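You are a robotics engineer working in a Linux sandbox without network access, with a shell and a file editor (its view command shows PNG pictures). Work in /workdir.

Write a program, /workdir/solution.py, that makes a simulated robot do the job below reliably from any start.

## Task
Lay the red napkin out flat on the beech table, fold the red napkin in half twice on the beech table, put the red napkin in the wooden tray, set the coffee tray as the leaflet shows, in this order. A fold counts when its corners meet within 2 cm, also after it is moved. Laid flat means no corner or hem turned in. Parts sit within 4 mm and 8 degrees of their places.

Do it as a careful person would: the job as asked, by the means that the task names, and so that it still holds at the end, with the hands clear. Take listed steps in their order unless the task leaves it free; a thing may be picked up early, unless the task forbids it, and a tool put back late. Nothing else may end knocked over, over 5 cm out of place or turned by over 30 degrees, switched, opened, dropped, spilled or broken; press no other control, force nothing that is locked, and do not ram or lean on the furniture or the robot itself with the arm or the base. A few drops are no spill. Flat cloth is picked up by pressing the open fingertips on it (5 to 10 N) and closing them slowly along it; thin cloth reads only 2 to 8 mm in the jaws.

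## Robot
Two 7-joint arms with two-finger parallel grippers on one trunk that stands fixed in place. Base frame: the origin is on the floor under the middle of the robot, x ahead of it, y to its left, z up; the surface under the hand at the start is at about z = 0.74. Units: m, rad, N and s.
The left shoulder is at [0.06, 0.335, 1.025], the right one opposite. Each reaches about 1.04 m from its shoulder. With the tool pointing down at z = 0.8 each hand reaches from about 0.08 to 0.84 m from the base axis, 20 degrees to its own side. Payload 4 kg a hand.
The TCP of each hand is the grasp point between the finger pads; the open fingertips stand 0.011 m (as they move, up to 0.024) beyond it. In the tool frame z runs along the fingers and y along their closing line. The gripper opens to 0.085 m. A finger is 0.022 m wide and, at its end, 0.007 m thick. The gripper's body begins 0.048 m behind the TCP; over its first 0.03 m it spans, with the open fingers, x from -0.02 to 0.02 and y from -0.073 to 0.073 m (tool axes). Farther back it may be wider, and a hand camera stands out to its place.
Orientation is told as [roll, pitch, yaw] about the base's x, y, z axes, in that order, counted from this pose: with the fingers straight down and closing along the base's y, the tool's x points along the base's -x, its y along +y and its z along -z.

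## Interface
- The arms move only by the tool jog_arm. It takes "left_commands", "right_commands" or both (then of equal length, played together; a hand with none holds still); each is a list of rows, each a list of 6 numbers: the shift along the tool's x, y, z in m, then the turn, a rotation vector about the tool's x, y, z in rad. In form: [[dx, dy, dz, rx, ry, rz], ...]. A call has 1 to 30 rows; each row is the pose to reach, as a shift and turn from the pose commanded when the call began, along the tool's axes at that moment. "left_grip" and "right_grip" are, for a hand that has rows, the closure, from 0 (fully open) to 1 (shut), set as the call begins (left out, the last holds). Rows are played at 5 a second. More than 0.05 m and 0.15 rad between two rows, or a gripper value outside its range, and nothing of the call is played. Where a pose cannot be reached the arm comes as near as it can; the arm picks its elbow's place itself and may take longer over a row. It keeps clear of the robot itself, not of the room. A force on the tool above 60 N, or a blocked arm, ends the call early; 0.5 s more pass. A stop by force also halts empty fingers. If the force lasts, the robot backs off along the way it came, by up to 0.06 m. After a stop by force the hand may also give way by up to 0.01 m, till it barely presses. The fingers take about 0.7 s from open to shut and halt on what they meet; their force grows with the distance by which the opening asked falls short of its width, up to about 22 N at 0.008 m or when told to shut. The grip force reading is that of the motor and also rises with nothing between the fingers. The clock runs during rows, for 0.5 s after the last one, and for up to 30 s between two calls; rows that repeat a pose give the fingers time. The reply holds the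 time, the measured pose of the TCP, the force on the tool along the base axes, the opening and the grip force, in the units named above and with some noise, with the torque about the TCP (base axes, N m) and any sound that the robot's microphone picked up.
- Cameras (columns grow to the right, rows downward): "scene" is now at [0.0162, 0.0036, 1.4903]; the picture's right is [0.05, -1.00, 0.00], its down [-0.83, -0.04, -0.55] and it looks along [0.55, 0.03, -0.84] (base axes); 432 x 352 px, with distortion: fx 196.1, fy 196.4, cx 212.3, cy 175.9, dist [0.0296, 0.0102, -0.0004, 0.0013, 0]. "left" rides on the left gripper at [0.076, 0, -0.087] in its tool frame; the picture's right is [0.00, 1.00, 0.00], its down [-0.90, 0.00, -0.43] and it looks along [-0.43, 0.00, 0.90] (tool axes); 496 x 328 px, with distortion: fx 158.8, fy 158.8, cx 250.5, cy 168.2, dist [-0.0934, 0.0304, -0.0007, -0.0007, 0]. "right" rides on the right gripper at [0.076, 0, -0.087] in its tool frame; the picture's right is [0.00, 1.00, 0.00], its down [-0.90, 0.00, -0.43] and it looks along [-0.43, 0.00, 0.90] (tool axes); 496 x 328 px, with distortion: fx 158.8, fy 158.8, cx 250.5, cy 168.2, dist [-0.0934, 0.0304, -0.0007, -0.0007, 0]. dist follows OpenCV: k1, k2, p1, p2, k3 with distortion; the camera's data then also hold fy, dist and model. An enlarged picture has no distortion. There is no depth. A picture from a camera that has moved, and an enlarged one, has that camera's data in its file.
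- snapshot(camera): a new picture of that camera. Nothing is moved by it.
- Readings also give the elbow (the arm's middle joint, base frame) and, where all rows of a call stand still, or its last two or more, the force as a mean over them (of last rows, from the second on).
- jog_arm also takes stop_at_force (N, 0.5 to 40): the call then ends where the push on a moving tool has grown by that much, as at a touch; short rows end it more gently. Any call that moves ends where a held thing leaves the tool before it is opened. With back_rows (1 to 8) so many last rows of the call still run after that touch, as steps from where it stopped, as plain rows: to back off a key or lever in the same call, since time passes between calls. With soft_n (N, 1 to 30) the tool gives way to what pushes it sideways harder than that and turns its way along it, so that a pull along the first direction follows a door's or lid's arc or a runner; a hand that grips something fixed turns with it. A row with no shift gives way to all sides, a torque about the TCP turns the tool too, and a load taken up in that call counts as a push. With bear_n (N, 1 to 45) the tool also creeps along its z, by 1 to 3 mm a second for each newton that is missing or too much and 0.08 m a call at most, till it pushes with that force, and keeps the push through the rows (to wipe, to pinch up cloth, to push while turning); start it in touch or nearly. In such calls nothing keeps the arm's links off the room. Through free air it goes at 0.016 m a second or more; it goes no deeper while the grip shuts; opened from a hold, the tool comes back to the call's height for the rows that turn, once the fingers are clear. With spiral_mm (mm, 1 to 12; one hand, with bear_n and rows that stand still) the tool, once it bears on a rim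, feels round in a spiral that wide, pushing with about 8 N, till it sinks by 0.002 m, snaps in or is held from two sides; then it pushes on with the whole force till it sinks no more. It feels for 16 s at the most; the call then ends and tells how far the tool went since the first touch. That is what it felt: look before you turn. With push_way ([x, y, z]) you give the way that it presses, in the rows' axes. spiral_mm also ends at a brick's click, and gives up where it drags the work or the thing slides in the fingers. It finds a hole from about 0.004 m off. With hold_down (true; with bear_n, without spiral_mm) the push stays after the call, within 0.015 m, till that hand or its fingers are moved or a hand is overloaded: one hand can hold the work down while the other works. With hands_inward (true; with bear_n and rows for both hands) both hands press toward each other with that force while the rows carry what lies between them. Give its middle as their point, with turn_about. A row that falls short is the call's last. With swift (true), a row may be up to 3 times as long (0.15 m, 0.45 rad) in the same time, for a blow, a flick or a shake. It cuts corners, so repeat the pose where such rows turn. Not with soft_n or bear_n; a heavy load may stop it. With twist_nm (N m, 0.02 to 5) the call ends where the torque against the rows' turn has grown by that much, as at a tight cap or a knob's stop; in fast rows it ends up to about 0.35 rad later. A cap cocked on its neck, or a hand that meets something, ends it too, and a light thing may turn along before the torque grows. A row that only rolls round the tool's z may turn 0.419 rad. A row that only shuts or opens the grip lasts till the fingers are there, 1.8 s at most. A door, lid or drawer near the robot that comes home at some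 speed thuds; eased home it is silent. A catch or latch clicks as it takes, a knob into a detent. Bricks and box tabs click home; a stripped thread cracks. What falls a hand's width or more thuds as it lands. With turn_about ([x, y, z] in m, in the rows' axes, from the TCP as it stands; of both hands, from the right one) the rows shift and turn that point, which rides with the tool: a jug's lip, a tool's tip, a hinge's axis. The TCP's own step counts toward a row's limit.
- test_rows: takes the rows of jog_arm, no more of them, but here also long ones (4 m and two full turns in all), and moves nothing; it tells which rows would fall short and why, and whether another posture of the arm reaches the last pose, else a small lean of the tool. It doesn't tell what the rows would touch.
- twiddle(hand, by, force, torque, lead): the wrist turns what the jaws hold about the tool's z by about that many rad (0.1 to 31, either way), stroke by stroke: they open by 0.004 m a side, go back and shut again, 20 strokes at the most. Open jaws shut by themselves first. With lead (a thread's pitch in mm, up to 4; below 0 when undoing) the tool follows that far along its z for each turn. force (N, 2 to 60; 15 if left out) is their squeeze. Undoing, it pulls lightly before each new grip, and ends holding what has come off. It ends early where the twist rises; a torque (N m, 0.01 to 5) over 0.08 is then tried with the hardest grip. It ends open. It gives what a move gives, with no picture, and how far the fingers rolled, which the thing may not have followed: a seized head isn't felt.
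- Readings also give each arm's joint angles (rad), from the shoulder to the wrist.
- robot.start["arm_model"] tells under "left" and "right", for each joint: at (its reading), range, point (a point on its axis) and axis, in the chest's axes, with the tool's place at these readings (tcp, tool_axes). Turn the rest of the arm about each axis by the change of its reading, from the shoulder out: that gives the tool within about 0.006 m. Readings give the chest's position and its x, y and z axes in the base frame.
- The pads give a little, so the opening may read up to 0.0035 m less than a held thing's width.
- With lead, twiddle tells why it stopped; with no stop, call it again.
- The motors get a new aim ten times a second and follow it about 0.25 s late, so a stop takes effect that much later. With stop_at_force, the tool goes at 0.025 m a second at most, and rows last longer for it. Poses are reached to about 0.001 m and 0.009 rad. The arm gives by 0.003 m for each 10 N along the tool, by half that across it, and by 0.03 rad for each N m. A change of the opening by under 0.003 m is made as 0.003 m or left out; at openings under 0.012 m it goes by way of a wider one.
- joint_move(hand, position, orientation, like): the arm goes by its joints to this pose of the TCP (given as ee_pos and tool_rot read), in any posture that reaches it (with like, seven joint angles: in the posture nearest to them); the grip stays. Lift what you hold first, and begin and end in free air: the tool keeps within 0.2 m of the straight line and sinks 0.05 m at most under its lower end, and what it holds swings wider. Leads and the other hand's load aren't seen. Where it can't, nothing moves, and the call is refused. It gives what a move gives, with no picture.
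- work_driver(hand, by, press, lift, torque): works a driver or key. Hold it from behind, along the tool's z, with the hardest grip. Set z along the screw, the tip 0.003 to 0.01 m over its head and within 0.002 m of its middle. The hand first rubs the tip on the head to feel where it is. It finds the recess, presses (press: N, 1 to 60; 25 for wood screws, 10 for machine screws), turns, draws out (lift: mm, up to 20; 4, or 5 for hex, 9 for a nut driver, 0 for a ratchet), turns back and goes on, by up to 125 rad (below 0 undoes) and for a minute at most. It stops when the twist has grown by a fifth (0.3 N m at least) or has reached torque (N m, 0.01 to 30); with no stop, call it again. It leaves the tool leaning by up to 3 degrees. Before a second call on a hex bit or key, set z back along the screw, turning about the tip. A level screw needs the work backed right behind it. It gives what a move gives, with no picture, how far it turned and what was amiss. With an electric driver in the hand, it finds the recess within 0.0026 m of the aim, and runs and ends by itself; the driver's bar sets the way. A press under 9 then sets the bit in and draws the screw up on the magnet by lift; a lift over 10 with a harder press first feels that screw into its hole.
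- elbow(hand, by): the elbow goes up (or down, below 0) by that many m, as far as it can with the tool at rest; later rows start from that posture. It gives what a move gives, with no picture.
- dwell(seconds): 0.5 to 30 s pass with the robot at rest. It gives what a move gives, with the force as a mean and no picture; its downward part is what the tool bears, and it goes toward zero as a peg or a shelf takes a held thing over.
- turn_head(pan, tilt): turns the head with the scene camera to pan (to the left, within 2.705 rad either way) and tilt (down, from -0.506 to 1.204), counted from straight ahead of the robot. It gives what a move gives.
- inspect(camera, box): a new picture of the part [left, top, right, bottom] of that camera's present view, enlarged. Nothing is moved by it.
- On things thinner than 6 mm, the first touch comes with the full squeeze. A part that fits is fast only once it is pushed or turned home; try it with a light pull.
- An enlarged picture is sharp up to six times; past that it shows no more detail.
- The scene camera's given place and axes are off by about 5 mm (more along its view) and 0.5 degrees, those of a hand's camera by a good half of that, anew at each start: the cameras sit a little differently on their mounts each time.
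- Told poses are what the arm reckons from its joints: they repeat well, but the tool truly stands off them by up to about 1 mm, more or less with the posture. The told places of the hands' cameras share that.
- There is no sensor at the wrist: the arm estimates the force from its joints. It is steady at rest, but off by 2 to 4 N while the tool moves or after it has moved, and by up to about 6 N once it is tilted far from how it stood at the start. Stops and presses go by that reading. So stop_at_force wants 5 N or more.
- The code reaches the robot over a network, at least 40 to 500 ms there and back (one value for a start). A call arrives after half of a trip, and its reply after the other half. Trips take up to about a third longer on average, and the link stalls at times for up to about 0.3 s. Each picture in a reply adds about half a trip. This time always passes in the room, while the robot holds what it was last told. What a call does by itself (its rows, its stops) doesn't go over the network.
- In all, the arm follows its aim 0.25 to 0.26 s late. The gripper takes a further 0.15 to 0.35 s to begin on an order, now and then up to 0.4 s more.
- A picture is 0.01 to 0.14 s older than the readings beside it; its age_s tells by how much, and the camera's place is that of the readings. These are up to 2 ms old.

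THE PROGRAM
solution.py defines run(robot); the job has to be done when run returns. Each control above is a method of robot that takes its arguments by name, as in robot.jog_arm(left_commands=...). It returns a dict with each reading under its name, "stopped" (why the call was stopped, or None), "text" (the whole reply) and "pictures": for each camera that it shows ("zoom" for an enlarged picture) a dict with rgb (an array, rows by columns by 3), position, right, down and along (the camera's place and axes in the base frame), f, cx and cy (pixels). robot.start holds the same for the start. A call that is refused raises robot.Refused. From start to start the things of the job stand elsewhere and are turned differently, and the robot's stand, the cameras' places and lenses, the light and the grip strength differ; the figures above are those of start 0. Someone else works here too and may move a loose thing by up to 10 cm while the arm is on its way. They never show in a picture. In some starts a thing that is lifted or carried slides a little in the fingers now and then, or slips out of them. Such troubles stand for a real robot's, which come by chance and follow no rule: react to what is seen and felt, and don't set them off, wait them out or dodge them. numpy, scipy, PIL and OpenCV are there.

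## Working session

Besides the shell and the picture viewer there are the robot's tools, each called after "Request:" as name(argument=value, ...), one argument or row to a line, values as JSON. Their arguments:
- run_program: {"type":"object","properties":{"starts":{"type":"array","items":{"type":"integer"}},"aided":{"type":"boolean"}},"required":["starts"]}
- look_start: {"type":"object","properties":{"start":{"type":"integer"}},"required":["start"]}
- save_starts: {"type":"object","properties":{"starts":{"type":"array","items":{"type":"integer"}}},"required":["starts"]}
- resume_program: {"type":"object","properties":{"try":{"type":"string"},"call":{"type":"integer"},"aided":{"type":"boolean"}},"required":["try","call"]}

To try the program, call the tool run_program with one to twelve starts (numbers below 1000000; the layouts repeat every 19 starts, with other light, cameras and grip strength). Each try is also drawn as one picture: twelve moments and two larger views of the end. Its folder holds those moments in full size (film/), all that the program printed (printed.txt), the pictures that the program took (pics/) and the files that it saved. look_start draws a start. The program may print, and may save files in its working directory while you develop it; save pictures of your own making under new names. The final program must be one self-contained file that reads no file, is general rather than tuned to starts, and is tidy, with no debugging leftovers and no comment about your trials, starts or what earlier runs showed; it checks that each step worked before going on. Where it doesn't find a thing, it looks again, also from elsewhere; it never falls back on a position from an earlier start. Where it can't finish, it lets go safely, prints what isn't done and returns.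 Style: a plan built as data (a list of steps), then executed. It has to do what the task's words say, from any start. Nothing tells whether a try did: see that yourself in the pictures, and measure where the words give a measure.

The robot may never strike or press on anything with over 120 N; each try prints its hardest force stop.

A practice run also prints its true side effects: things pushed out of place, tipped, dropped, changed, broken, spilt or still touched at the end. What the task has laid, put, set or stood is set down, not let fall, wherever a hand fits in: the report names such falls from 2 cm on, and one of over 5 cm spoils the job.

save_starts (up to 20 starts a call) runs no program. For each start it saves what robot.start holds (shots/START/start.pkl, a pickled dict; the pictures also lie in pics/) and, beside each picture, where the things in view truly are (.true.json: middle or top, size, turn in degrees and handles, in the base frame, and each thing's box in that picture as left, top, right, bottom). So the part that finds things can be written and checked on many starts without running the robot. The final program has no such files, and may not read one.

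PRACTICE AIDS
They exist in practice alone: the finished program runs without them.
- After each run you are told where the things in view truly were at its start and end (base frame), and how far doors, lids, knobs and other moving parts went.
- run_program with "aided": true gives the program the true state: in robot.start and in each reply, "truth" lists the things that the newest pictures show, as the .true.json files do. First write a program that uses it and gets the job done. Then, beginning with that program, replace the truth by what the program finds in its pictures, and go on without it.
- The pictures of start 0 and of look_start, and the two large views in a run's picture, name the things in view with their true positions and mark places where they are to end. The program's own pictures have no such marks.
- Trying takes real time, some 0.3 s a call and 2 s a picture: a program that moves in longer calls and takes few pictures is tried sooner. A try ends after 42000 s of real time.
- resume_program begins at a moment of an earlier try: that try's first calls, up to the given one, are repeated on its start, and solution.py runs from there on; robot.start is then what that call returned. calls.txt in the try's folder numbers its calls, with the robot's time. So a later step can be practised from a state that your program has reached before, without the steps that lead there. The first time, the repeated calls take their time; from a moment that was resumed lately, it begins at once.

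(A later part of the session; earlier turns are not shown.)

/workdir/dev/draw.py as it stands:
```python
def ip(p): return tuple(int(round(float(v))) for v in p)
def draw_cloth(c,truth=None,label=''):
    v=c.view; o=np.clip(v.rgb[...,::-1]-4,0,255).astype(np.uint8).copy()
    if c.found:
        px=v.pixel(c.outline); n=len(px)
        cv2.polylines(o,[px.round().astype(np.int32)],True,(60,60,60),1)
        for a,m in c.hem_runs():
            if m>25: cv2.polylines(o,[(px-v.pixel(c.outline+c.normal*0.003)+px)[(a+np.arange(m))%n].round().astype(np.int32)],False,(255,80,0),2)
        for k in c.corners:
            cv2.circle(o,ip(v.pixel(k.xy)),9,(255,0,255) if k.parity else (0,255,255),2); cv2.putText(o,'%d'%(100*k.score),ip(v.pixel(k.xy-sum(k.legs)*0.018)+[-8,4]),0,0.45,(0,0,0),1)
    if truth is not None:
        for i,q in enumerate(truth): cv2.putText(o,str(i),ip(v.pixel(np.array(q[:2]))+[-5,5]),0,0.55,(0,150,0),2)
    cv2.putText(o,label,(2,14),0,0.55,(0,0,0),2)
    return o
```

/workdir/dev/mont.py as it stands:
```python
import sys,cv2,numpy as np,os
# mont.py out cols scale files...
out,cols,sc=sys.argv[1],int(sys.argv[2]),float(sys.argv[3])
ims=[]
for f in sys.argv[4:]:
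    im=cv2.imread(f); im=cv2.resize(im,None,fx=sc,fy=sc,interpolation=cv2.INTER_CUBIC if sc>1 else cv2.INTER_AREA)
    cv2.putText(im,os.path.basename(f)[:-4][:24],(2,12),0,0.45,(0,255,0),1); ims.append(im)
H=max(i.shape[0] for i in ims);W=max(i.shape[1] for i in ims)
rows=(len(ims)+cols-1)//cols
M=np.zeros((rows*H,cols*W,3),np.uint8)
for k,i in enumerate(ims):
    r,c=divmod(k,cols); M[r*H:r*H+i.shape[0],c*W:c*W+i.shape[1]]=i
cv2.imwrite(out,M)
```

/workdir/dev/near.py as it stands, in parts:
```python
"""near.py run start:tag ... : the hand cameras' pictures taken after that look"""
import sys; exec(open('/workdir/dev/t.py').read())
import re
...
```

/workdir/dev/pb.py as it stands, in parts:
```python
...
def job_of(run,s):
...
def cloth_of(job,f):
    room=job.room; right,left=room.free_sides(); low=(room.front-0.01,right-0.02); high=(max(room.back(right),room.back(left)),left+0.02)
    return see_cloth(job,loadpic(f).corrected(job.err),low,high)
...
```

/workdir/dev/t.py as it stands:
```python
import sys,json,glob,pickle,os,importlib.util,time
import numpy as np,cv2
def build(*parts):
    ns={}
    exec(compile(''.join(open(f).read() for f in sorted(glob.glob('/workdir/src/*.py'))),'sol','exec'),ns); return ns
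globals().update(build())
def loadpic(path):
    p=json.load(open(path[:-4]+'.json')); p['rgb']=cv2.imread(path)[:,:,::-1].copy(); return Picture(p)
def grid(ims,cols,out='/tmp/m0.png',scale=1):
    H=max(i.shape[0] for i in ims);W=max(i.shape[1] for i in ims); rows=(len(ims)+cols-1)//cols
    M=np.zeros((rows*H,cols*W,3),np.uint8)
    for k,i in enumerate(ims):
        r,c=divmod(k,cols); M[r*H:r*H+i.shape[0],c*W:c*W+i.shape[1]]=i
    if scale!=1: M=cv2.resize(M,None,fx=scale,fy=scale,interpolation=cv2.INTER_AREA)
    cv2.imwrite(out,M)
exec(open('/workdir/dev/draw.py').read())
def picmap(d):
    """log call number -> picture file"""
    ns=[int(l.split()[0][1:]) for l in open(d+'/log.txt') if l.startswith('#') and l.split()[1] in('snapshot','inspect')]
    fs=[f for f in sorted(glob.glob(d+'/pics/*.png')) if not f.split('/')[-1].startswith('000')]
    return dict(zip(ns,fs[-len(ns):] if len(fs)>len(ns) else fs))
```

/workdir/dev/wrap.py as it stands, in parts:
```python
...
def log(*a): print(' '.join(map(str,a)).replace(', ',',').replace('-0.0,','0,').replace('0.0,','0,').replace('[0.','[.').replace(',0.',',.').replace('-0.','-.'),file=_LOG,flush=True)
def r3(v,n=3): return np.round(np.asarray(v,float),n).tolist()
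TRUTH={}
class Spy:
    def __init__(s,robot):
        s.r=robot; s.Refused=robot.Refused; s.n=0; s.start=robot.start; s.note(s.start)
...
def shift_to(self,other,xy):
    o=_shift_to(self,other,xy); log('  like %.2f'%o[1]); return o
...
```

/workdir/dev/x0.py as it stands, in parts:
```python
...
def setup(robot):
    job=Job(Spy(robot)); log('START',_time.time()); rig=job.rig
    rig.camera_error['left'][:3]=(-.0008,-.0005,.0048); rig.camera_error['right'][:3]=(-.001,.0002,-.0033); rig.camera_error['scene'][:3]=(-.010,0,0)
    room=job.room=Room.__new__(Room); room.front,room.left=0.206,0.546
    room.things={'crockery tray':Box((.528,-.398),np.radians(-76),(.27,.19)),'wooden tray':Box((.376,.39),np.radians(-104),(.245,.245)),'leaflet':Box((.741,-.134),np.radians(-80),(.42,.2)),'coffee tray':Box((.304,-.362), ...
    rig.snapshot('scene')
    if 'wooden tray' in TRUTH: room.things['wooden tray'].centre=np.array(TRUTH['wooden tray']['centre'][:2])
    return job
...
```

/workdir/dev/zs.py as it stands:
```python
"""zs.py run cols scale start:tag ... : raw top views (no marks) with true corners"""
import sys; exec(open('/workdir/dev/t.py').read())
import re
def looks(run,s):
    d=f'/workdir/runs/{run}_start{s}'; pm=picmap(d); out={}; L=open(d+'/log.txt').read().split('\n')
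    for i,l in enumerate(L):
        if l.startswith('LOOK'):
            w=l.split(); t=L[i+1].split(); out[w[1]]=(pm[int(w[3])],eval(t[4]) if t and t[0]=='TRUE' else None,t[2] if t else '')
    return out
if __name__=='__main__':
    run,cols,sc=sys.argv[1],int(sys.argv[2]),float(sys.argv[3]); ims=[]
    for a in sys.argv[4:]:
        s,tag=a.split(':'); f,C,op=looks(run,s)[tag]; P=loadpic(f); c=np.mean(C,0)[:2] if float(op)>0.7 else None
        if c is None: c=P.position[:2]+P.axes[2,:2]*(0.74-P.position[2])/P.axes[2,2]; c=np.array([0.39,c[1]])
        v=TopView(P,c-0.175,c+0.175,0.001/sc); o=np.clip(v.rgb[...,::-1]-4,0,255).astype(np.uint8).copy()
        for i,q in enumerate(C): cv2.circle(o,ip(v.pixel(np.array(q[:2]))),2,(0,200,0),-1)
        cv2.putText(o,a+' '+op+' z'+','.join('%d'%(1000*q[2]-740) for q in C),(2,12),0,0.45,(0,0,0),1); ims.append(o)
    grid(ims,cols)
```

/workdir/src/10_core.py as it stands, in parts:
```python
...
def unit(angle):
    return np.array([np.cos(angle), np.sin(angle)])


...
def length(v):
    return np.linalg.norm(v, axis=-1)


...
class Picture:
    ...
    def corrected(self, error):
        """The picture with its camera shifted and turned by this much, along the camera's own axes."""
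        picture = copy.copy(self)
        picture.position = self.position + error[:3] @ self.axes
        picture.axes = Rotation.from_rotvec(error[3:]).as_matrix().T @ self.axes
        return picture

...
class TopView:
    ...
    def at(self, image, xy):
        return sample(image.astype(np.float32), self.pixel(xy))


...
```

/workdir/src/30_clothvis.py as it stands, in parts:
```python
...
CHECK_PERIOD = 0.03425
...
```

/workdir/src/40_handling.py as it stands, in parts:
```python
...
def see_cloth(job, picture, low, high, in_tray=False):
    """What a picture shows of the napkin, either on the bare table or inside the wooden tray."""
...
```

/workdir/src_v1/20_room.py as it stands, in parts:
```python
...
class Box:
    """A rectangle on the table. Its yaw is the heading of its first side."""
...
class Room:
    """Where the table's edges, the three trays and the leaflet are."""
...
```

```bash
cd /workdir && R=runs/023_start33; python3 dev/mont.py /tmp/m0.png 3 1.2 $R/top_02.png $R/pics/133_zoom.png $R/pics/140_left.png $R/top_06.png $R/pics/167_zoom.png $R/pics/116_left.png; ls runs/020_start33; grep -E "^#1[0-9] |^#[0-9] |^#2[0-9] |TRUE" runs/020_start33/log.txt | cut -c1-200
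```

```text
calls.txt
film
film.png
log.txt
pics
printed.txt
solution.py
top_01.png
top_I1l.png
top_I2l.png
top_I3l.png
top_T1l.png
top_T2s.png
top_T3l.png
top_T4l.png
#1 snapshot scene
#2 jog_ 3 {'swift': True,'left_grip': 1.0} t 164.4  L [.357,.086,.835] [0,0,-3.14] F[0,1.0,1.0] gap 0.0 q[1.5,.9,1.4,2.0,-1.0,1.2,.4]
#3 jog_ 8 {} t 166.6  L [.357,.134,.773] [.01,0,-3.14] F[-1.0,2.0,3.0] gap 0.0 q[1.4,1.0,1.3,2.2,-1.2,1.1,.6]
#4 snapshot left
TRUE I1 0.26 0.758 [[.289,.149,.743],[.288,.154,.742],[.283,.149,.742],[.283,.148,.741]] [1,5,6,6,7,7]
#5 jog_ 5 {'bear_n': 8} t 168.3  L [.357,.134,.768] [0,0,-3.14] F[0,1.0,4.0] gap 0.0 q[1.4,1.0,1.3,2.2,-1.2,1.1,.6]
#6 snapshot left
TRUE I2 0.26 0.757 [[.289,.149,.743],[.288,.154,.742],[.283,.149,.742],[.283,.148,.741]] [1,5,6,6,7,7]
#7 jog_ 4 {} t 169.9  L [.357,.134,.868] [.01,0,-3.14] F[-1.0,0,.0] gap 0.0 q[1.5,.8,1.5,2.1,-.9,1.2,.4]
#8 snapshot left
TRUE I3 0.26 0.757 [[.29,.149,.743],[.288,.154,.742],[.283,.149,.742],[.283,.147,.741]] [2,5,7,7,7,8]
#9 jog_ 6 {'swift': True} t 172.4  L [.42,.3,1.021] [0,0,1.57] F[0,-3.0,2.0] gap 0.0 q[.6,.2,.6,1.8,-.1,1.2,1.6] R [.42,-.29,1.02] [0,0,-1.57] F[-1.0,0,.0] gap 0.0201 q[-.8,.4,-1.3,1.7,.4,1.3,1.0]
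#10 inspect scene
TRUE 01 0.26 0.757 [[.29,.149,.743],[.288,.154,.742],[.283,.149,.742],[.283,.147,.741]] [2,5,7,7,7,8]
#11 jog_ 9 {'swift': True,'left_grip': 0.36} t 175.6  L [.352,.023,.82] [-.06,0,3.13] F[0,-1.0,1.0] gap 0.0541 q[1.5,.9,1.2,1.9,-.9,1.1,.0]
#12 jog_ 3 {} t 176.8  L [.352,.023,.767] [-.06,0,3.13] F[0,0,1.0] gap 0.0541 q[1.5,1.0,1.1,1.9,-1.0,1.0,.1]
#13 jog_ 4 {'bear_n': 7} t 178.1  L [.353,.023,.762] [-.06,0,3.13] F[-1.0,0,2.0] gap 0.0541 q[1.5,1.0,1.1,1.9,-1.0,1.0,.1]
#14 jog_ 3 {'bear_n': 7,'left_grip': 0.58} t 179.5  L [.354,.03,.764] [-.05,0,3.13] F[-1.0,-3.0,5.0] gap 0.0363 q[1.5,1.0,1.1,1.9,-1.0,1.0,.1]
#15 jog_ 3 {'bear_n': 7,'left_grip': 0.79} t 181.1  L [.354,.041,.766] [-.06,0,3.13] F[0,0,11.0] gap 0.0185 q[1.5,1.0,1.1,2.0,-1.0,.9,.1]
#16 jog_ 3 {'bear_n': 7,'left_grip': 1.0} t 183.0  L [.353,.05,.766] [-.06,0,3.13] F[1.0,-1.0,5.0] gap 0.0079 q[1.5,.9,1.1,2.0,-1.0,.9,.2]
#17 snapshot left
TRUE T1 0.21 0.776 [[.284,.146,.744],[.282,.154,.742],[.279,.149,.742],[.279,.147,.741]] [2,5,5,5,7,8]
#18 jog_ 7 {} t 185.1  L [.353,.112,.897] [-.01,0,3.14] F[0,-1.0,-1.0] gap 0.0026 q[1.5,.6,1.3,2.0,-.7,1.1,.1]
#19 inspect scene
TRUE T2 0.09 0.906 [[.276,.129,.788],[.284,.126,.764],[.299,.092,.761],[.308,.092,.757]] [8,9,37,41,43,48]
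#20 jog_ 30 {} t 191.7  L [.371,.379,.786] [0,0,2.92] F[0,0,.0] gap 0.0026 q[.5,.7,.9,2.3,-.9,.6,1.4]
#21 jog_ 2 {} t 192.7  L [.368,.364,.776] [0,0,2.92] F[0,1.0,3.0] gap 0.0026 q[.5,.7,.8,2.3,-1.0,.6,1.4]
#22 snapshot left
TRUE T3 0.22 0.785 [[.317,.469,.747],[.328,.486,.746],[.314,.483,.746],[.378,.471,.746]] [14,14,20,52,61,65]
#23 jog_ 2 {'bear_n': 4} t 193.7  L [.368,.364,.775] [0,0,2.92] F[0,0,3.0] gap 0.0026 q[.5,.7,.8,2.3,-1.0,.6,1.4]
#24 jog_ 2 {'bear_n': 4,'left_grip': 0.79} t 195.2  L [.366,.355,.775] [0,0,2.92] F[0,0,3.0] gap 0.0182 q[.5,.7,.8,2.3,-1.0,.6,1.3]
#25 jog_ 2 {'bear_n': 4,'left_grip': 0.58} t 196.6  L [.364,.347,.774] [0,0,2.92] F[-1.0,0,1.0] gap 0.0356 q[.5,.7,.8,2.3,-1.0,.6,1.3]
#26 jog_ 2 {'bear_n': 4,'left_grip': 0.36} t 197.6  L [.362,.338,.774] [0,0,2.92] F[0,0,1.0] gap 0.0535 q[.6,.7,.8,2.3,-1.0,.5,1.3]
#27 jog_ 5 {} t 199.1  L [.361,.338,.873] [0,0,2.92] F[-1.0,0,1.0] gap 0.0535 q[.9,.4,1.2,2.2,-.6,.8,.9]
#28 snapshot left
TRUE T4 0.25 0.775 [[.316,.467,.747],[.328,.484,.746],[.314,.481,.746],[.377,.468,.746]] [14,14,20,51,61,64]
```

View /tmp/m0.png

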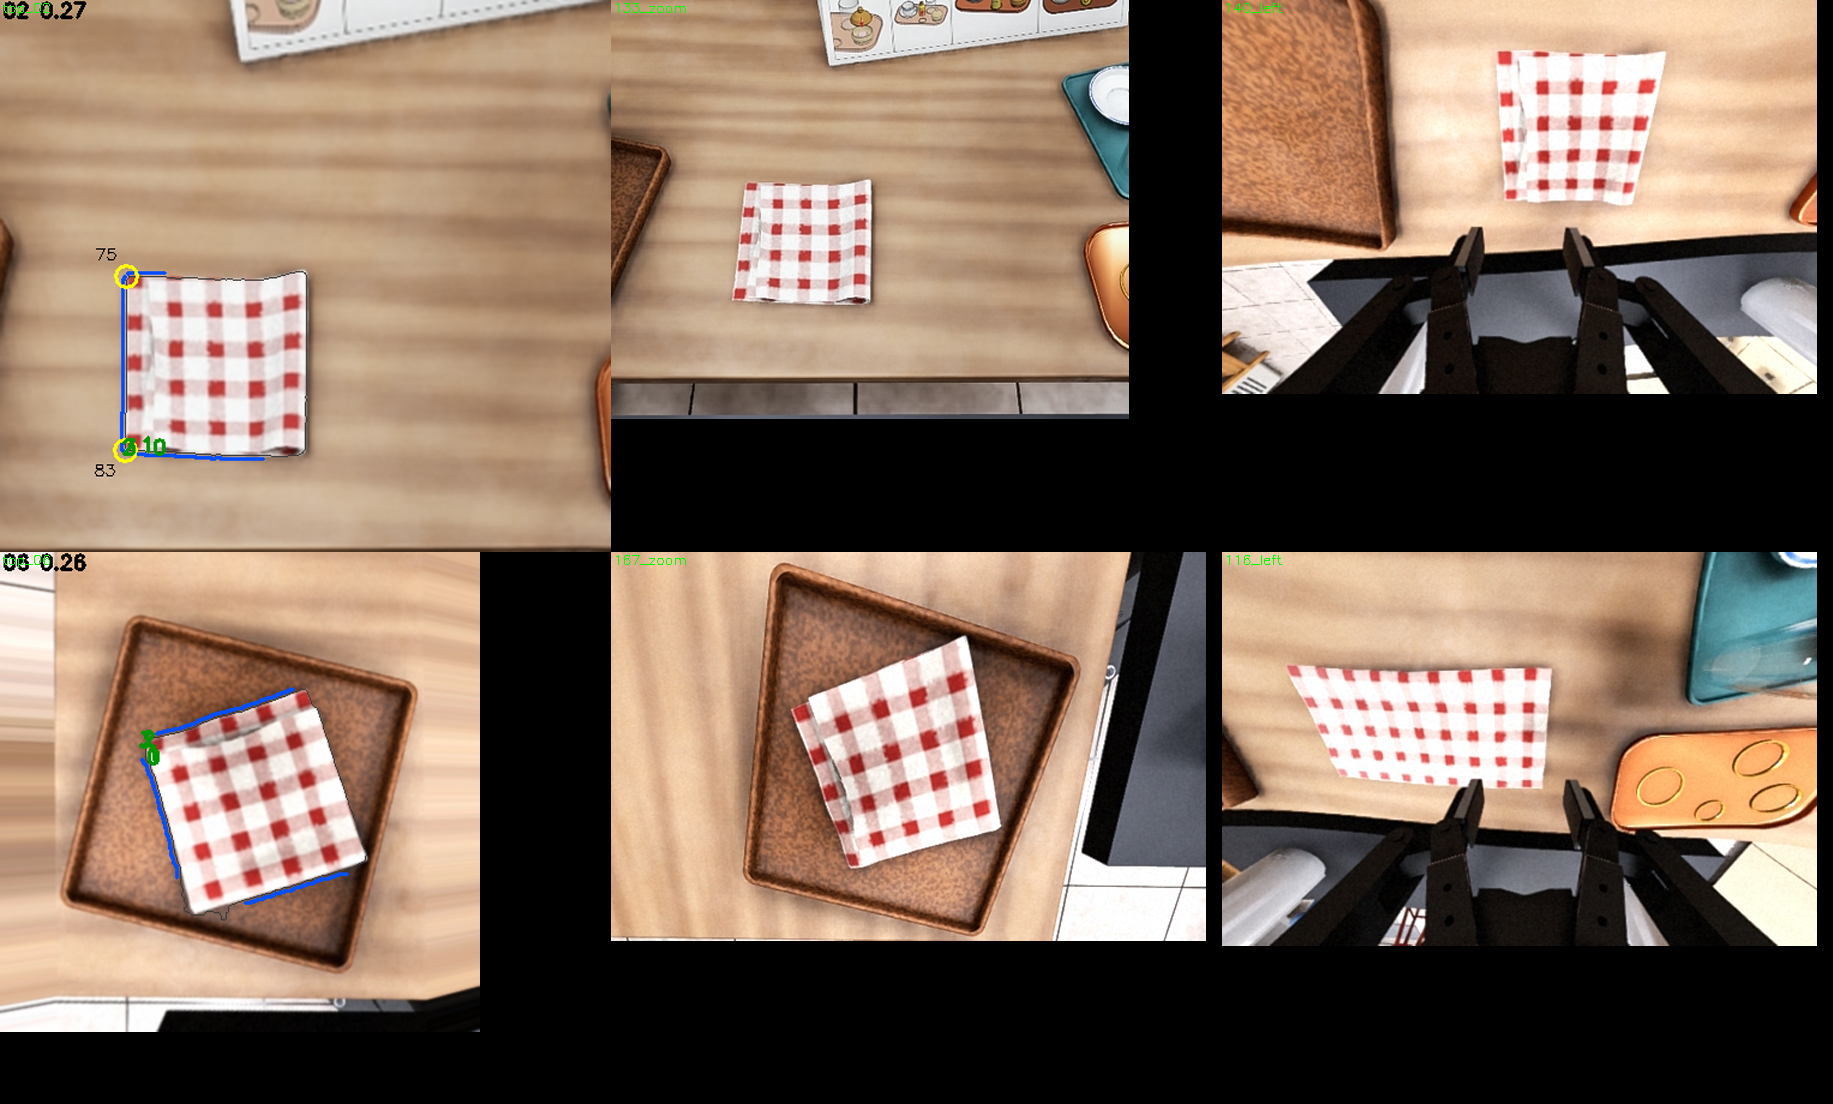

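```bash
cd /workdir && grep -E "^#|TRUE" runs/019_start33/log.txt | grep -v snapshot | cut -c1-190 | head -50; sed -n '/^def body/,$p' runs/019_start33/solution.py; grep -n "def turn_over" -A22 runs/019_start33/solution.py | head -60; ls runs/019_start33
```

```text
#2 jog_ 10 {'swift': True,'left_grip': 0.36} t 145.1  L [.36,-.133,.82] [-.06,0,-3.14] F[-1.0,-2.0,1.0] gap 0.0541 q[1.6,1.1,1.2,1.4,-1.0,1.4,-.3]
#3 jog_ 3 {} t 146.3  L [.36,-.132,.767] [-.06,0,-3.14] F[-1.0,0,1.0] gap 0.0541 q[1.6,1.2,1.2,1.4,-1.1,1.3,-.3]
#4 jog_ 4 {'bear_n': 7} t 147.6  L [.36,-.133,.762] [-.06,0,-3.14] F[-1.0,1.0,2.0] gap 0.0541 q[1.6,1.2,1.2,1.4,-1.1,1.3,-.3]
#5 jog_ 3 {'bear_n': 7,'left_grip': 0.58} t 148.8  L [.361,-.125,.764] [-.05,0,-3.14] F[-1.0,-2.0,5.0] gap 0.037 q[1.6,1.2,1.2,1.4,-1.1,1.3,-.3]
#6 jog_ 3 {'bear_n': 7,'left_grip': 0.79} t 150.4  L [.361,-.115,.765] [-.06,0,-3.13] F[-1.0,0,8.0] gap 0.0165 q[1.6,1.2,1.2,1.5,-1.1,1.3,-.3]
#7 jog_ 3 {'bear_n': 7,'left_grip': 1.0} t 152.1  L [.361,-.106,.765] [-.06,0,-3.13] F[0,-1.0,6.0] gap 0.0023 q[1.6,1.2,1.2,1.5,-1.1,1.2,-.2]
TRUE B 0.45 0.769 [[.325,-.135,.748],[.318,-.138,.744],[.283,.148,.742],[.283,.147,.741]] [1,7,285,286,287,288]
#9 jog_ 9 {} t 154.6  L [.358,.005,.851] [.24,0,-3.13] F[-1.0,1.0,1.0] gap 0.0023 q[1.5,.8,1.3,2.0,-1.2,1.1,.3]
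#11 inspect scene
TRUE C 0.31 0.852 [[.326,-.025,.851],[.307,-.027,.848],[.283,.148,.742],[.283,.147,.741]] [1,19,175,176,177,178]
#12 jog_ 8 {} t 157.0  L [.356,.114,.771] [.79,0,-3.13] F[-1.0,0,1.0] gap 0.0023 q[.5,1.0,.7,2.4,-1.6,1.4,1.6]
TRUE D 0.27 0.789 [[.325,.088,.788],[.303,.092,.789],[.283,.149,.742],[.283,.147,.741]] [2,22,58,60,72,74]
#14 jog_ 3 {'left_grip': 0.71} t 158.2  L [.356,.105,.78] [.79,0,-3.13] F[-2.0,1.0,-1.0] gap 0.0257 q[.5,1.0,.7,2.4,-1.6,1.4,1.6]
#15 jog_ 3 {'left_grip': 0.41} t 159.4  L [.356,.097,.789] [.79,0,-3.13] F[-3.0,1.0,-1.0] gap 0.0505 q[.6,.9,.7,2.4,-1.6,1.4,1.5]
TRUE E 0.27 0.785 [[.299,.115,.778],[.292,.119,.785],[.283,.149,.742],[.283,.147,.741]] [2,8,29,31,35,37]
#17 jog_ 4 {} t 160.8  L [.356,.137,.792] [.79,0,-3.13] F[-3.0,0,-1.0] gap 0.0505 q[.5,.9,.8,2.4,-1.5,1.4,1.6]
TRUE F 0.27 0.764 [[.297,.137,.75],[.291,.149,.747],[.283,.149,.742],[.283,.147,.741]] [2,8,8,13,17,18]
#19 jog_ 3 {} t 162.1  L [.356,.147,.872] [.79,0,-3.13] F[-1.0,2.0,2.0] gap 0.0505 q[.5,.7,.9,2.4,-1.3,1.4,1.4]
#21 inspect scene
TRUE G 0.27 0.764 [[.297,.137,.75],[.291,.149,.747],[.283,.149,.742],[.283,.147,.741]] [2,8,8,13,17,18]
def body(job):
    rig=job.rig
    L,R,line,w=strip(); yaw=heading(w)+np.pi; h='left'
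    tip=scoop(job,None,{h:R+0.074*w},{h:-line},{h:yaw},{h:np.zeros(2)})[h]; peek(job,'B',(h,))
    half=length(L-R)/2-0.046
    def one(s,z,lean): return {h:fingertips_at(tip+(half+s)*line,z,yaw,lean*line)}
    follow(job,[one(-0.08,0.785,0),one(-0.04,0.82,0.1),one(0,0.83,0.25)],speed=0.12,rest=1); peek(job,'C',(h,),True)
    follow(job,[one(0.04,0.82,0.45),one(0.08,0.785,0.65),one(0.098,0.757,0.8)],speed=0.12,rest=1); peek(job,'D',(h,))
    up=np.append(-line*np.cos(0.8),np.sin(0.8))
    for g in (0.025,0.05): rig.move({h:shifted(rig.aim[h],0.0125*up[2],0.0125*up[:2])},{h:g},speed=0.03,go_on=True)
    peek(job,'E',(h,))
    rig.move({h:[shifted(rig.aim[h],0.003,line*0.04)]},speed=0.06,go_on=True); peek(job,'F',(h,))
    rig.move({h:[shifted(rig.aim[h],0.08,line*0.01)]},speed=0.15,go_on=True); peek(job,'G',(h,),True)
calls.txt
film
film.png
log.txt
pics
printed.txt
solution.py
top_Bl.png
top_Cl.png
top_Cs.png
top_Dl.png
top_El.png
top_Fl.png
top_Gl.png
top_Gs.png
```

```bash
cd /workdir && R=runs/019_start33; python3 dev/mont.py /tmp/m0.png 4 0.95 $R/top_Bl.png $R/top_Cl.png $R/top_Dl.png $R/top_El.png $R/top_Fl.png $R/top_Gl.png runs/020_start33/top_I1l.png runs/020_start33/top_I3l.png; ls runs/023_start33/film runs/022_start33/film; sed -n 1,22p runs/023_start33/log.txt | cut -c1-170 | tail -14
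```

```text
runs/022_start33/film:
00_142s.png
01_142s.png
02_142s.png
03_142s.png
04_151s.png
05_151s.png
06_162s.png
07_162s.png
08_172s.png
09_172s.png
10_172s.png
11_172s.png

runs/023_start33/film:
00_142s.png
01_142s.png
02_151s.png
03_162s.png
04_172s.png
05_185s.png
06_185s.png
07_195s.png
08_206s.png
09_217s.png
10_229s.png
11_238s.png
#5 jog_ 10 {'swift': True,'left_grip': 0.36} t 150.8  L [.358,-.13,.866] [-.06,0,-3.12] F[-1.0,-1.0,2.0] gap 0.0541 q[1.2,.8,.3,1.3,-.2,1.1,-.9]
#6 snapshot left
  like 0.99
NEAR True {'left': [-2.0,-3.0]}
#7 jog_ 5 {} t 152.7  L [.357,-.133,.768] [-.06,0,-3.12] F[-1.0,0,3.0] gap 0.0541 q[1.2,.9,.3,1.4,-.2,.9,-.9]
#8 jog_ 4 {'bear_n': 7} t 154.0  L [.357,-.133,.765] [-.06,0,-3.12] F[-1.0,-1.0,2.0] gap 0.0541 q[1.2,.9,.3,1.4,-.2,.9,-.9]
#9 jog_ 3 {'bear_n': 7,'left_grip': 0.58} t 155.2  L [.356,-.125,.764] [-.05,0,-3.12] F[-2.0,-2.0,5.0] gap 0.0363 q[1.1,.9,.3,1.4,-.2,.9,-.9]
#10 jog_ 3 {'bear_n': 7,'left_grip': 0.79} t 156.8  L [.356,-.116,.765] [-.05,0,-3.12] F[0,-2.0,8.0] gap 0.0182 q[1.1,.9,.3,1.5,-.2,.9,-.8]
#11 jog_ 3 {'bear_n': 7,'left_grip': 1.0} t 158.5  L [.356,-.107,.765] [-.05,0,-3.12] F[-1.0,-4.0,6.0] gap 0.004 q[1.1,.9,.3,1.5,-.2,.8,-.8]
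#12 jog_ 16 {} t 162.4  L [.351,.114,.772] [.79,0,-3.13] F[0,0,3.0] gap 0.0033 q[-.7,1.2,-.9,2.4,-.6,-.1,.7]
#13 jog_ 3 {'left_grip': 0.71} t 163.6  L [.351,.105,.781] [.79,0,-3.13] F[0,1.0,1.0] gap 0.0251 q[-.6,1.1,-.9,2.4,-.6,-.1,.7]
#14 jog_ 3 {'left_grip': 0.41} t 164.7  L [.352,.096,.79] [.79,0,-3.13] F[-1.0,1.0,1.0] gap 0.0505 q[-.6,1.1,-1.0,2.4,-.6,-.1,.7]
#15 jog_ 4 {} t 166.1  L [.351,.137,.794] [.79,0,-3.13] F[-2.0,0,2.0] gap 0.0505 q[-.7,1.1,-.9,2.4,-.6,.1,.7]
#16 jog_ 3 {} t 167.2  L [.351,.146,.873] [.79,0,-3.13] F[-1.0,0,1.0] gap 0.0505 q[-.8,.7,-.9,2.3,-.6,.4,.6]
```

View /tmp/m0.png

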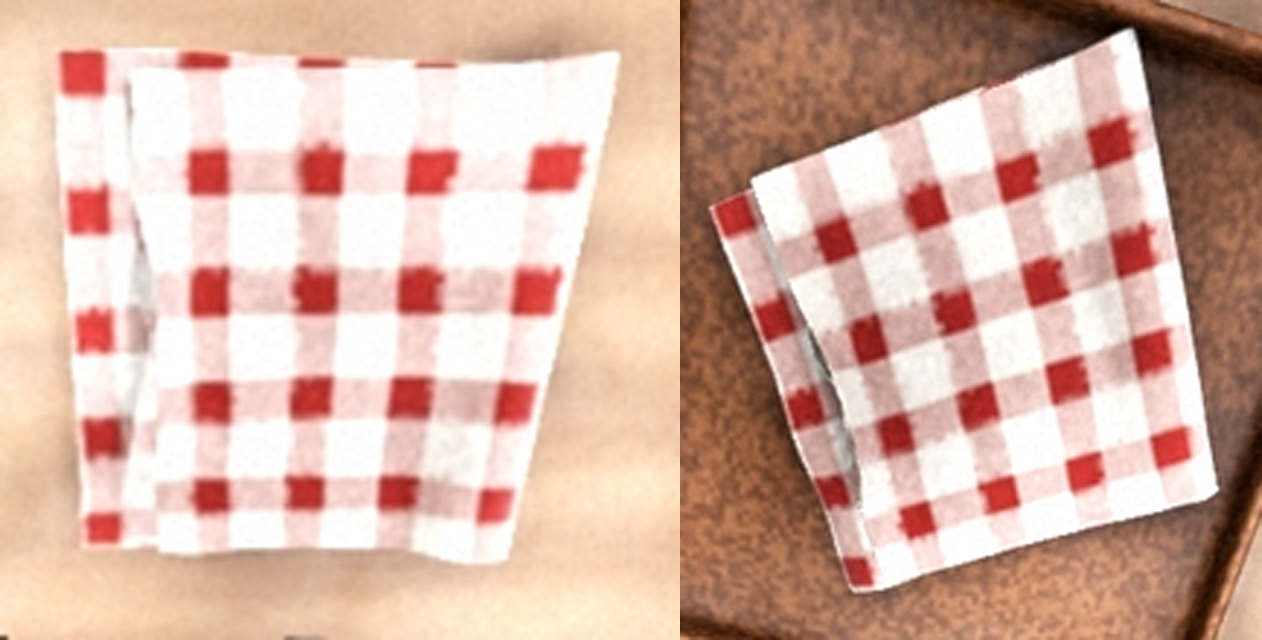

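```bash
cd /workdir && for r in 017 018; do echo == $r; sed -n '/^def body/,$p' runs/${r}_start33/solution.py | cut -c1-230; grep TRUE runs/${r}_start33/log.txt | cut -c1-150 | tail -9; done; grep LOOK runs/020_start33/log.txt | cut -c1-150; python3 - <<'E'
import cv2,numpy as np
R='/workdir/runs/023_start33/pics/'
a=cv2.imread(R+'140_left.png')[30:190,215:385]; b=cv2.imread(R+'167_zoom.png')[60:280,140:340]; c=cv2.imread(R+'149_left.png')
ims=[cv2.resize(i,None,fx=640/i.shape[0],fy=640/i.shape[0],interpolation=cv2.INTER_CUBIC) for i in (a,b)]
cv2.imwrite('/tmp/m0.png',np.hstack(ims))
E
```

```text
== 017
def body(job):
    rig=job.rig
    fold_once(job); print('half at call',rig.robot.n); peek(job,'A',())
    L,R,line,w=strip(); yaw=heading(w)
    edges={'right':R+0.014*w,'left':R+0.134*w}; yaws={'right':yaw,'left':yaw+np.pi}; leans={'right':-0.06*w,'left':0.06*w}
    tips=scoop(job,None,edges,dict.fromkeys(HANDS,-line),yaws,leans); peek(job,'B',HANDS)
    half=length(L-R)/2-0.046
    def two(s,z,lean): return {h:fingertips_at(tips[h]+(half+s)*line,z,yaws[h],leans[h]+lean*line) for h in HANDS}
    follow(job,[two(-0.08,0.785,0),two(-0.04,0.82,0.1),two(0,0.83,0.2)],speed=0.12,rest=1); peek(job,'C',HANDS)
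    follow(job,[two(0.04,0.82,0.35),two(0.078,0.785,0.5),two(0.095,0.755,0.6)],speed=0.12,rest=1); peek(job,'D',HANDS)
    rig.stay(HANDS,gap=0.03,rows=2); peek(job,'E',HANDS)
    rig.move({h:[shifted(rig.aim[h],0.005,line*0.035),shifted(rig.aim[h],0.08,line*0.04)] for h in HANDS},speed=0.08,go_on=True); peek(job,'F',HANDS)
    job.park_beside_strip(); peek(job,'G',())
TRUE 01 0.99 0.748 [[.533,-.146,.743],[.241,-.155,.741],[.237,.14,.741],[.529,.146,.743]] [292,292,292,295,411,416]
TRUE 02 0.52 0.751 [[.286,-.15,.741],[.286,-.15,.743],[.283,.146,.742],[.283,.145,.741]] [0,1,295,295,296,296]
TRUE A 0.52 0.751 [[.286,-.15,.741],[.286,-.15,.743],[.283,.146,.742],[.283,.145,.741]] [0,1,295,295,296,296]
TRUE B 0.44 0.76 [[.292,-.105,.743],[.295,-.105,.744],[.282,.146,.742],[.283,.145,.741]] [1,3,250,250,251,251]
TRUE C 0.31 0.844 [[.29,-.003,.829],[.293,-.002,.831],[.282,.146,.742],[.283,.145,.741]] [1,3,147,148,148,149]
TRUE D 0.27 0.767 [[.289,.093,.754],[.292,.094,.756],[.282,.146,.742],[.283,.145,.741]] [1,3,51,52,52,53]
TRUE E 0.27 0.77 [[.289,.079,.761],[.29,.09,.747],[.283,.148,.747],[.285,.148,.741]] [2,11,58,58,69,69]
TRUE F 0.26 0.763 [[.286,.128,.758],[.29,.115,.757],[.288,.16,.742],[.288,.16,.741]] [0,13,32,32,45,45]
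TRUE G 0.26 0.763 [[.286,.128,.758],[.29,.115,.757],[.288,.16,.742],[.288,.16,.741]] [0,13,32,32,45,45]
== 018
def body(job):
    hang(job,-Y,np.array([0.37,0.03]),-Y,0.74,'H')
    t=TRUTH['wooden tray']; way=-unit(np.pi/2+wrap(np.radians(t['yaw']),np.pi/2))
    hang(job,-Y,np.array(t['centre'][:2]),way,0.745,'T')
TRUE H1 0.22 0.775 [[.289,.135,.758],[.292,.122,.755],[.289,.168,.742],[.29,.167,.741]] [1,13,32,33,45,46]
TRUE H2 0.07 0.902 [[.291,.134,.79],[.297,.133,.778],[.286,.106,.754],[.299,.096,.75]] [6,16,28,29,37,38]
TRUE H3 0.23 0.778 [[.305,.085,.761],[.309,.1,.756],[.295,.122,.741],[.313,.11,.74]] [10,15,21,26,26,38]
TRUE H4 0.27 0.763 [[.306,.078,.762],[.31,.091,.757],[.297,.115,.741],[.314,.102,.74]] [11,13,21,25,27,38]
TRUE 02 0.27 0.763 [[.306,.078,.762],[.31,.091,.757],[.297,.115,.741],[.314,.102,.74]] [11,13,21,25,27,38]
TRUE T1 0.23 0.772 [[.303,.085,.76],[.308,.098,.758],[.293,.122,.742],[.311,.109,.74]] [11,13,22,25,28,38]
TRUE T2 0.07 0.901 [[.299,.086,.792],[.304,.086,.781],[.307,.049,.755],[.325,.056,.761]] [5,19,36,37,37,39]
TRUE T3 0.23 0.778 [[.317,.458,.768],[.323,.468,.766],[.316,.495,.757],[.329,.472,.746]] [7,11,18,26,27,37]
TRUE T4 0.26 0.771 [[.316,.452,.765],[.322,.462,.762],[.316,.488,.746],[.33,.472,.745]] [11,12,21,24,26,35]
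LOOK 01 call 10 t 172.4 area 0.247 hem 0.45 sides [.143,.139,.146,.141] bulge 0.005 corners []
```

View /tmp/m0.png

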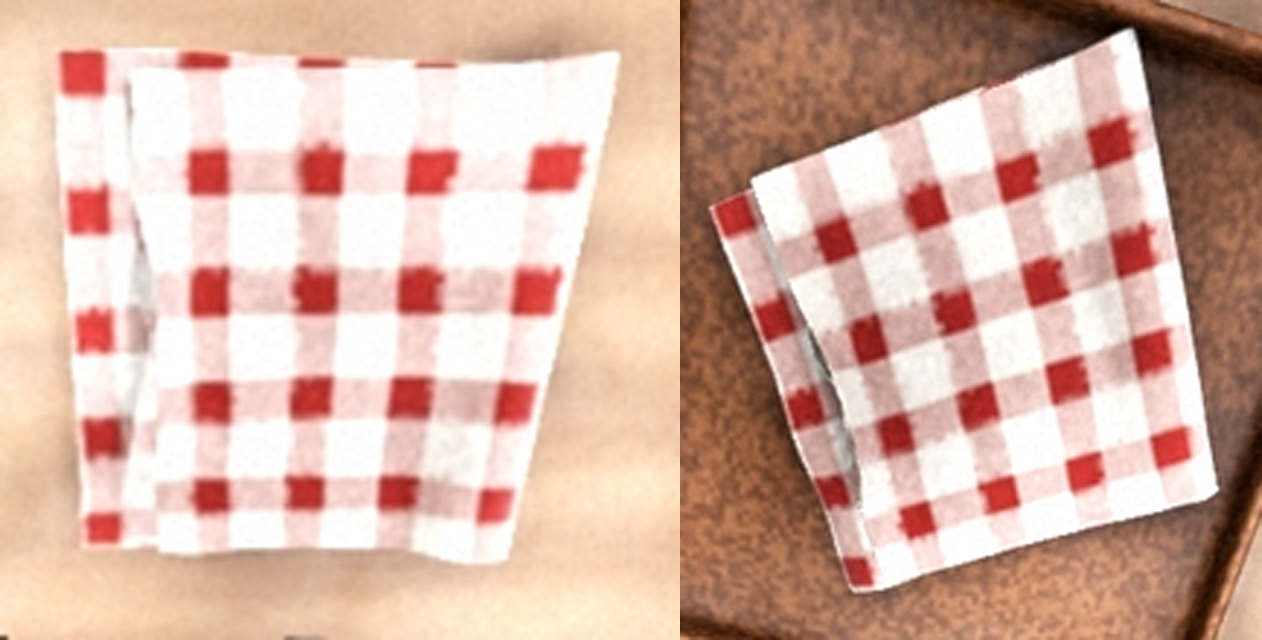

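```bash
cd /workdir && tail -n +100 runs/023_start33/calls.txt | head -12 | cut -c1-150; cat > /tmp/l.py <<'E'
import sys; exec(open('/workdir/dev/t.py').read())
class J: pass
job=J(); room=job.room=Room.__new__(Room); room.front,room.left=0.206,0.546
room.things={'crockery tray':Box((.528,-.398),np.radians(-76),(.27,.19)),'wooden tray':Box((.376,.39),np.radians(-104),(.245,.245)),'leaflet':Box((.741,-.134),np.radians(-80),(.42,.2)),'coffee tray':Box((.304,-.362),np.radians(-84),(.25,.15))}
R='/workdir/runs/023_start33/pics/'
c=see_cloth(job,loadpic(R+'137_zoom.png').corrected(np.array([-.01,0,0,0,0,0])),(0.19,-0.02),(0.5,0.26))
spot=np.array([.3,.137])
n=see_cloth(job,loadpic(R+'140_left.png').corrected(np.array([-.0008,-.0005,.0048,0,0,0])),spot-0.11,spot+0.11)
print(c.shift_to(n,spot))
grid([draw_cloth(c),draw_cloth(n),(n.mask*255).astype(np.uint8)[...,None].repeat(3,2)],3,scale=2)
E
python3 /tmp/l.py
```

```text
100 166.1 s jog_arm
101 167.2 s jog_arm
102 169.9 s jog_arm
103 172.1 s jog_arm
104 173.5 s jog_arm
105 176.8 s jog_arm
106 176.9 s inspect
107 178.1 s jog_arm
108 178.4 s snapshot
109 180.8 s jog_arm
110 180.9 s inspect
111 185.0 s jog_arm
(array([-0.002, -0.003]), 0.3358335494995117)
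```

View /tmp/m0.png

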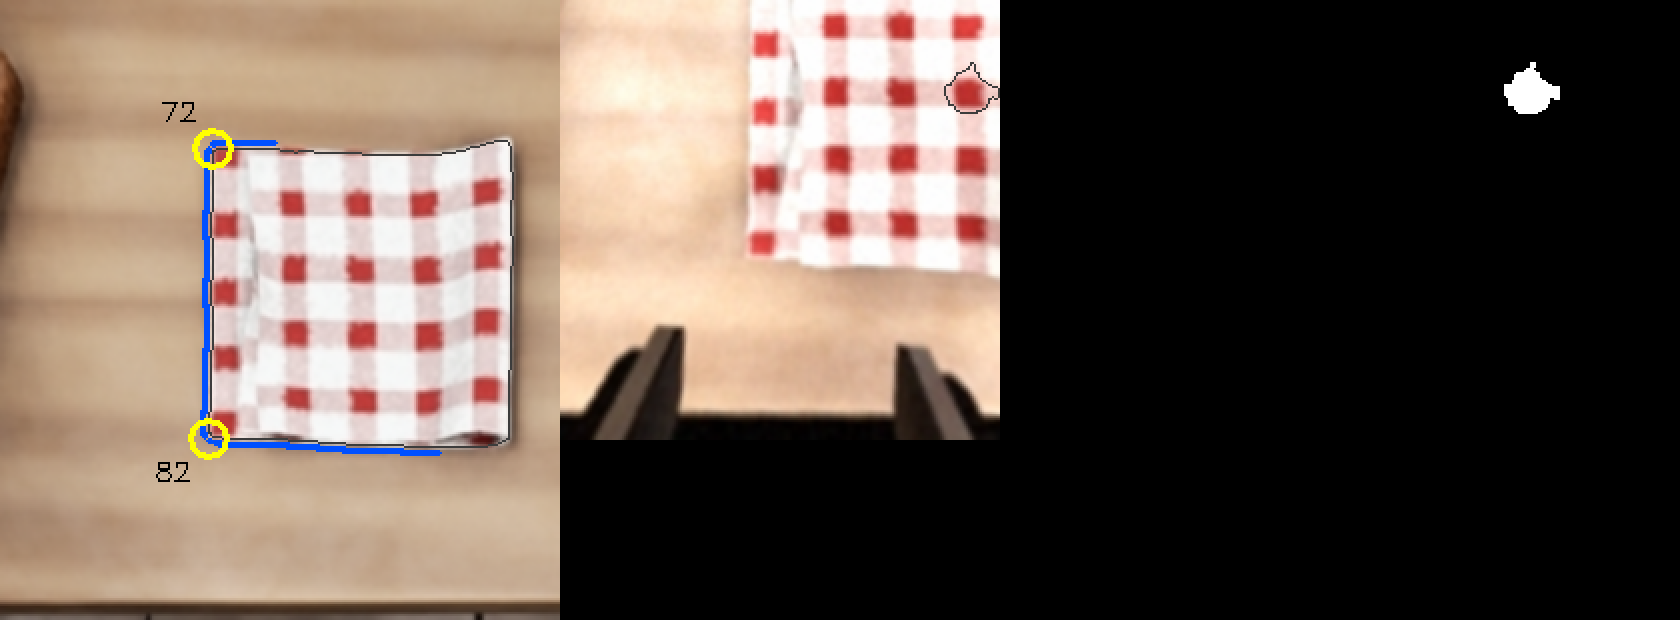

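```bash
cd /workdir && cat > dev/lk.py <<'E'
import sys; sys.argv=['x']; exec(open('/workdir/dev/pb.py').read().split("if __name__=='__main__':\n    run,cols")[0])
def match(a,b,xy):
    offsets=-np.moveaxis(np.mgrid[-40:41,-40:41],0,-1)*b.step
    F=lambda v:[(1-np.exp(-v.red)).astype(np.float32),np.clip(v.yellow-0.2*v.red,-0.1,0.6).astype(np.float32)]
    L=[cv2.matchTemplate(y,a.at(x,xy+offsets),cv2.TM_CCOEFF_NORMED) for x,y in zip(F(a),F(b))]
    like=np.mean(L,axis=0); shifts=b.xy[40:-40,40:-40]-xy
    best=np.unravel_index(np.argmax(like-2*(length(shifts)>CHECK_PERIOD/2)),like.shape)
    return shifts[best],like[best],L[0][best],L[1][best]
rows=[];neg=[]; rng=np.random.default_rng(0)
for d in sorted(glob.glob('/workdir/runs/016_start*')):
    s=d.split('start')[1]; job=job_of('016',s); pm=picmap(d); L=open(d+'/log.txt').read().split('\n')
    errs=eval('{'+[x for x in L if x.startswith('ROOM')][0].split('} {')[1])
    for i,l in enumerate(L):
        if l.startswith('LOOK'): f=pm[int(l.split()[3])]; c=None
        if l.startswith('TAKE'): T=eval(l[5:])
        if l.startswith('  like'):
            w=L[i-1].split(); h=w[2]; spot=np.array(T[h][1])
            if c is None: c=cloth_of(job,f)
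            P=loadpic(pm[int(w[0][1:])]).corrected(np.array(errs[h])/1000)
            n=see_cloth(job,P,spot-0.11,spot+0.11)
            if not c.found: continue
            o=c.shift_to(n,spot) if n.found else (np.zeros(2),0); m=match(c.view,n.view,spot)
            rows.append((o[1],*m[1:],1000*length(o[0]-m[0])))
            off=unit(rng.uniform(0,7))*rng.uniform(0.03,0.1); P.position[:2]+=off
            n=see_cloth(job,P,spot-0.11,spot+0.11); neg.append((c.shift_to(n,spot)[1] if n.found else 0,match(c.view,n.view,spot)[1]))
R=np.array(rows); print(len(R)); print(np.percentile(R,[0,2,5,25,50,95,100],axis=0).round(2)); print(np.percentile(neg,[25,50,75,90,95,100],axis=0).round(2))
print(R[(R[:,1]<0.65)|(R[:,4]>3)].round(2))
E
python3 dev/lk.py
```

```text
230
[[ 0.31  0.35  0.09  0.52  0.  ]
 [ 0.64  0.46  0.2   0.59  0.  ]
 [ 0.72  0.51  0.31  0.72  0.  ]
 [ 0.92  0.81  0.71  0.91  1.  ]
 [ 0.97  0.93  0.9   0.95  1.  ]
 [ 0.99  0.98  0.98  0.99  6.91]
 [ 1.    0.99  0.99  0.99 32.76]]
[[0.18 0.19]
 [0.4  0.36]
 [0.56 0.5 ]
 [0.73 0.62]
 [0.8  0.72]
 [0.99 0.97]]
[[ 0.56  0.45  0.34  0.57 20.22]
 [ 0.89  0.56  0.37  0.74  4.12]
 [ 0.67  0.49  0.31  0.68  3.61]
 [ 0.8   0.46  0.15  0.78  3.  ]
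 [ 0.77  0.42  0.09  0.74  3.16]
 [ 0.95  0.84  0.73  0.94  3.  ]
 [ 0.88  0.59  0.32  0.86  6.  ]
 [ 0.96  0.82  0.71  0.94  3.16]
 [ 0.55  0.47  0.43  0.52 32.76]
 [ 0.7   0.55  0.28  0.83  1.41]
 [ 0.66  0.62  0.49  0.76  3.16]
 [ 0.91  0.69  0.49  0.89  5.  ]
 [ 0.8   0.75  0.62  0.87 10.05]
 [ 0.91  0.78  0.67  0.89  6.08]
 [ 0.31  0.58  0.4   0.76  7.07]
 [ 0.91  0.73  0.58  0.89  5.1 ]
 [ 0.96  0.96  0.96  0.97  3.61]
 [ 0.79  0.51  0.41  0.61 28.84]
 [ 0.93  0.83  0.77  0.9   3.61]
 [ 0.96  0.88  0.83  0.93  3.16]
 [ 0.79  0.51  0.22  0.8   4.12]
 [ 0.62  0.55  0.46  0.63  2.  ]
 [ 0.92  0.84  0.76  0.91  3.  ]
 [ 0.93  0.8   0.68  0.91  3.16]
 [ 0.93  0.67  0.42  0.93  3.61]
 [ 0.9   0.62  0.54  0.7   6.71]
 [ 0.88  0.64  0.4   0.87  1.  ]
 [ 0.68  0.55  0.53  0.57 13.  ]
 [ 0.82  0.58  0.38  0.78  2.24]
 [ 0.88  0.82  0.73  0.91  4.12]
 [ 0.86  0.55  0.28  0.82  0.  ]
 [ 0.93  0.56  0.17  0.94  0.  ]
 [ 0.89  0.55  0.34  0.76 11.31]
 [ 0.9   0.62  0.38  0.86  2.  ]
 [ 0.9   0.8   0.75  0.86  5.  ]
 [ 0.87  0.7   0.57  0.83  3.61]
 [ 0.73  0.73  0.6   0.86  6.32]
 [ 0.78  0.51  0.23  0.78  2.83]
 [ 0.71  0.52  0.29  0.75  2.24]
 [ 0.96  0.87  0.79  0.94  3.16]
 [ 0.68  0.46  0.31  0.61 16.76]
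 [ 0.88  0.69  0.5   0.88  3.  ]
 [ 0.87  0.49  0.27  0.71 12.08]
 [ 0.82  0.36  0.17  0.56  9.22]
 [ 0.69  0.35  0.1   0.61  8.94]
 [ 0.81  0.48  0.4   0.56 17.12]]
```

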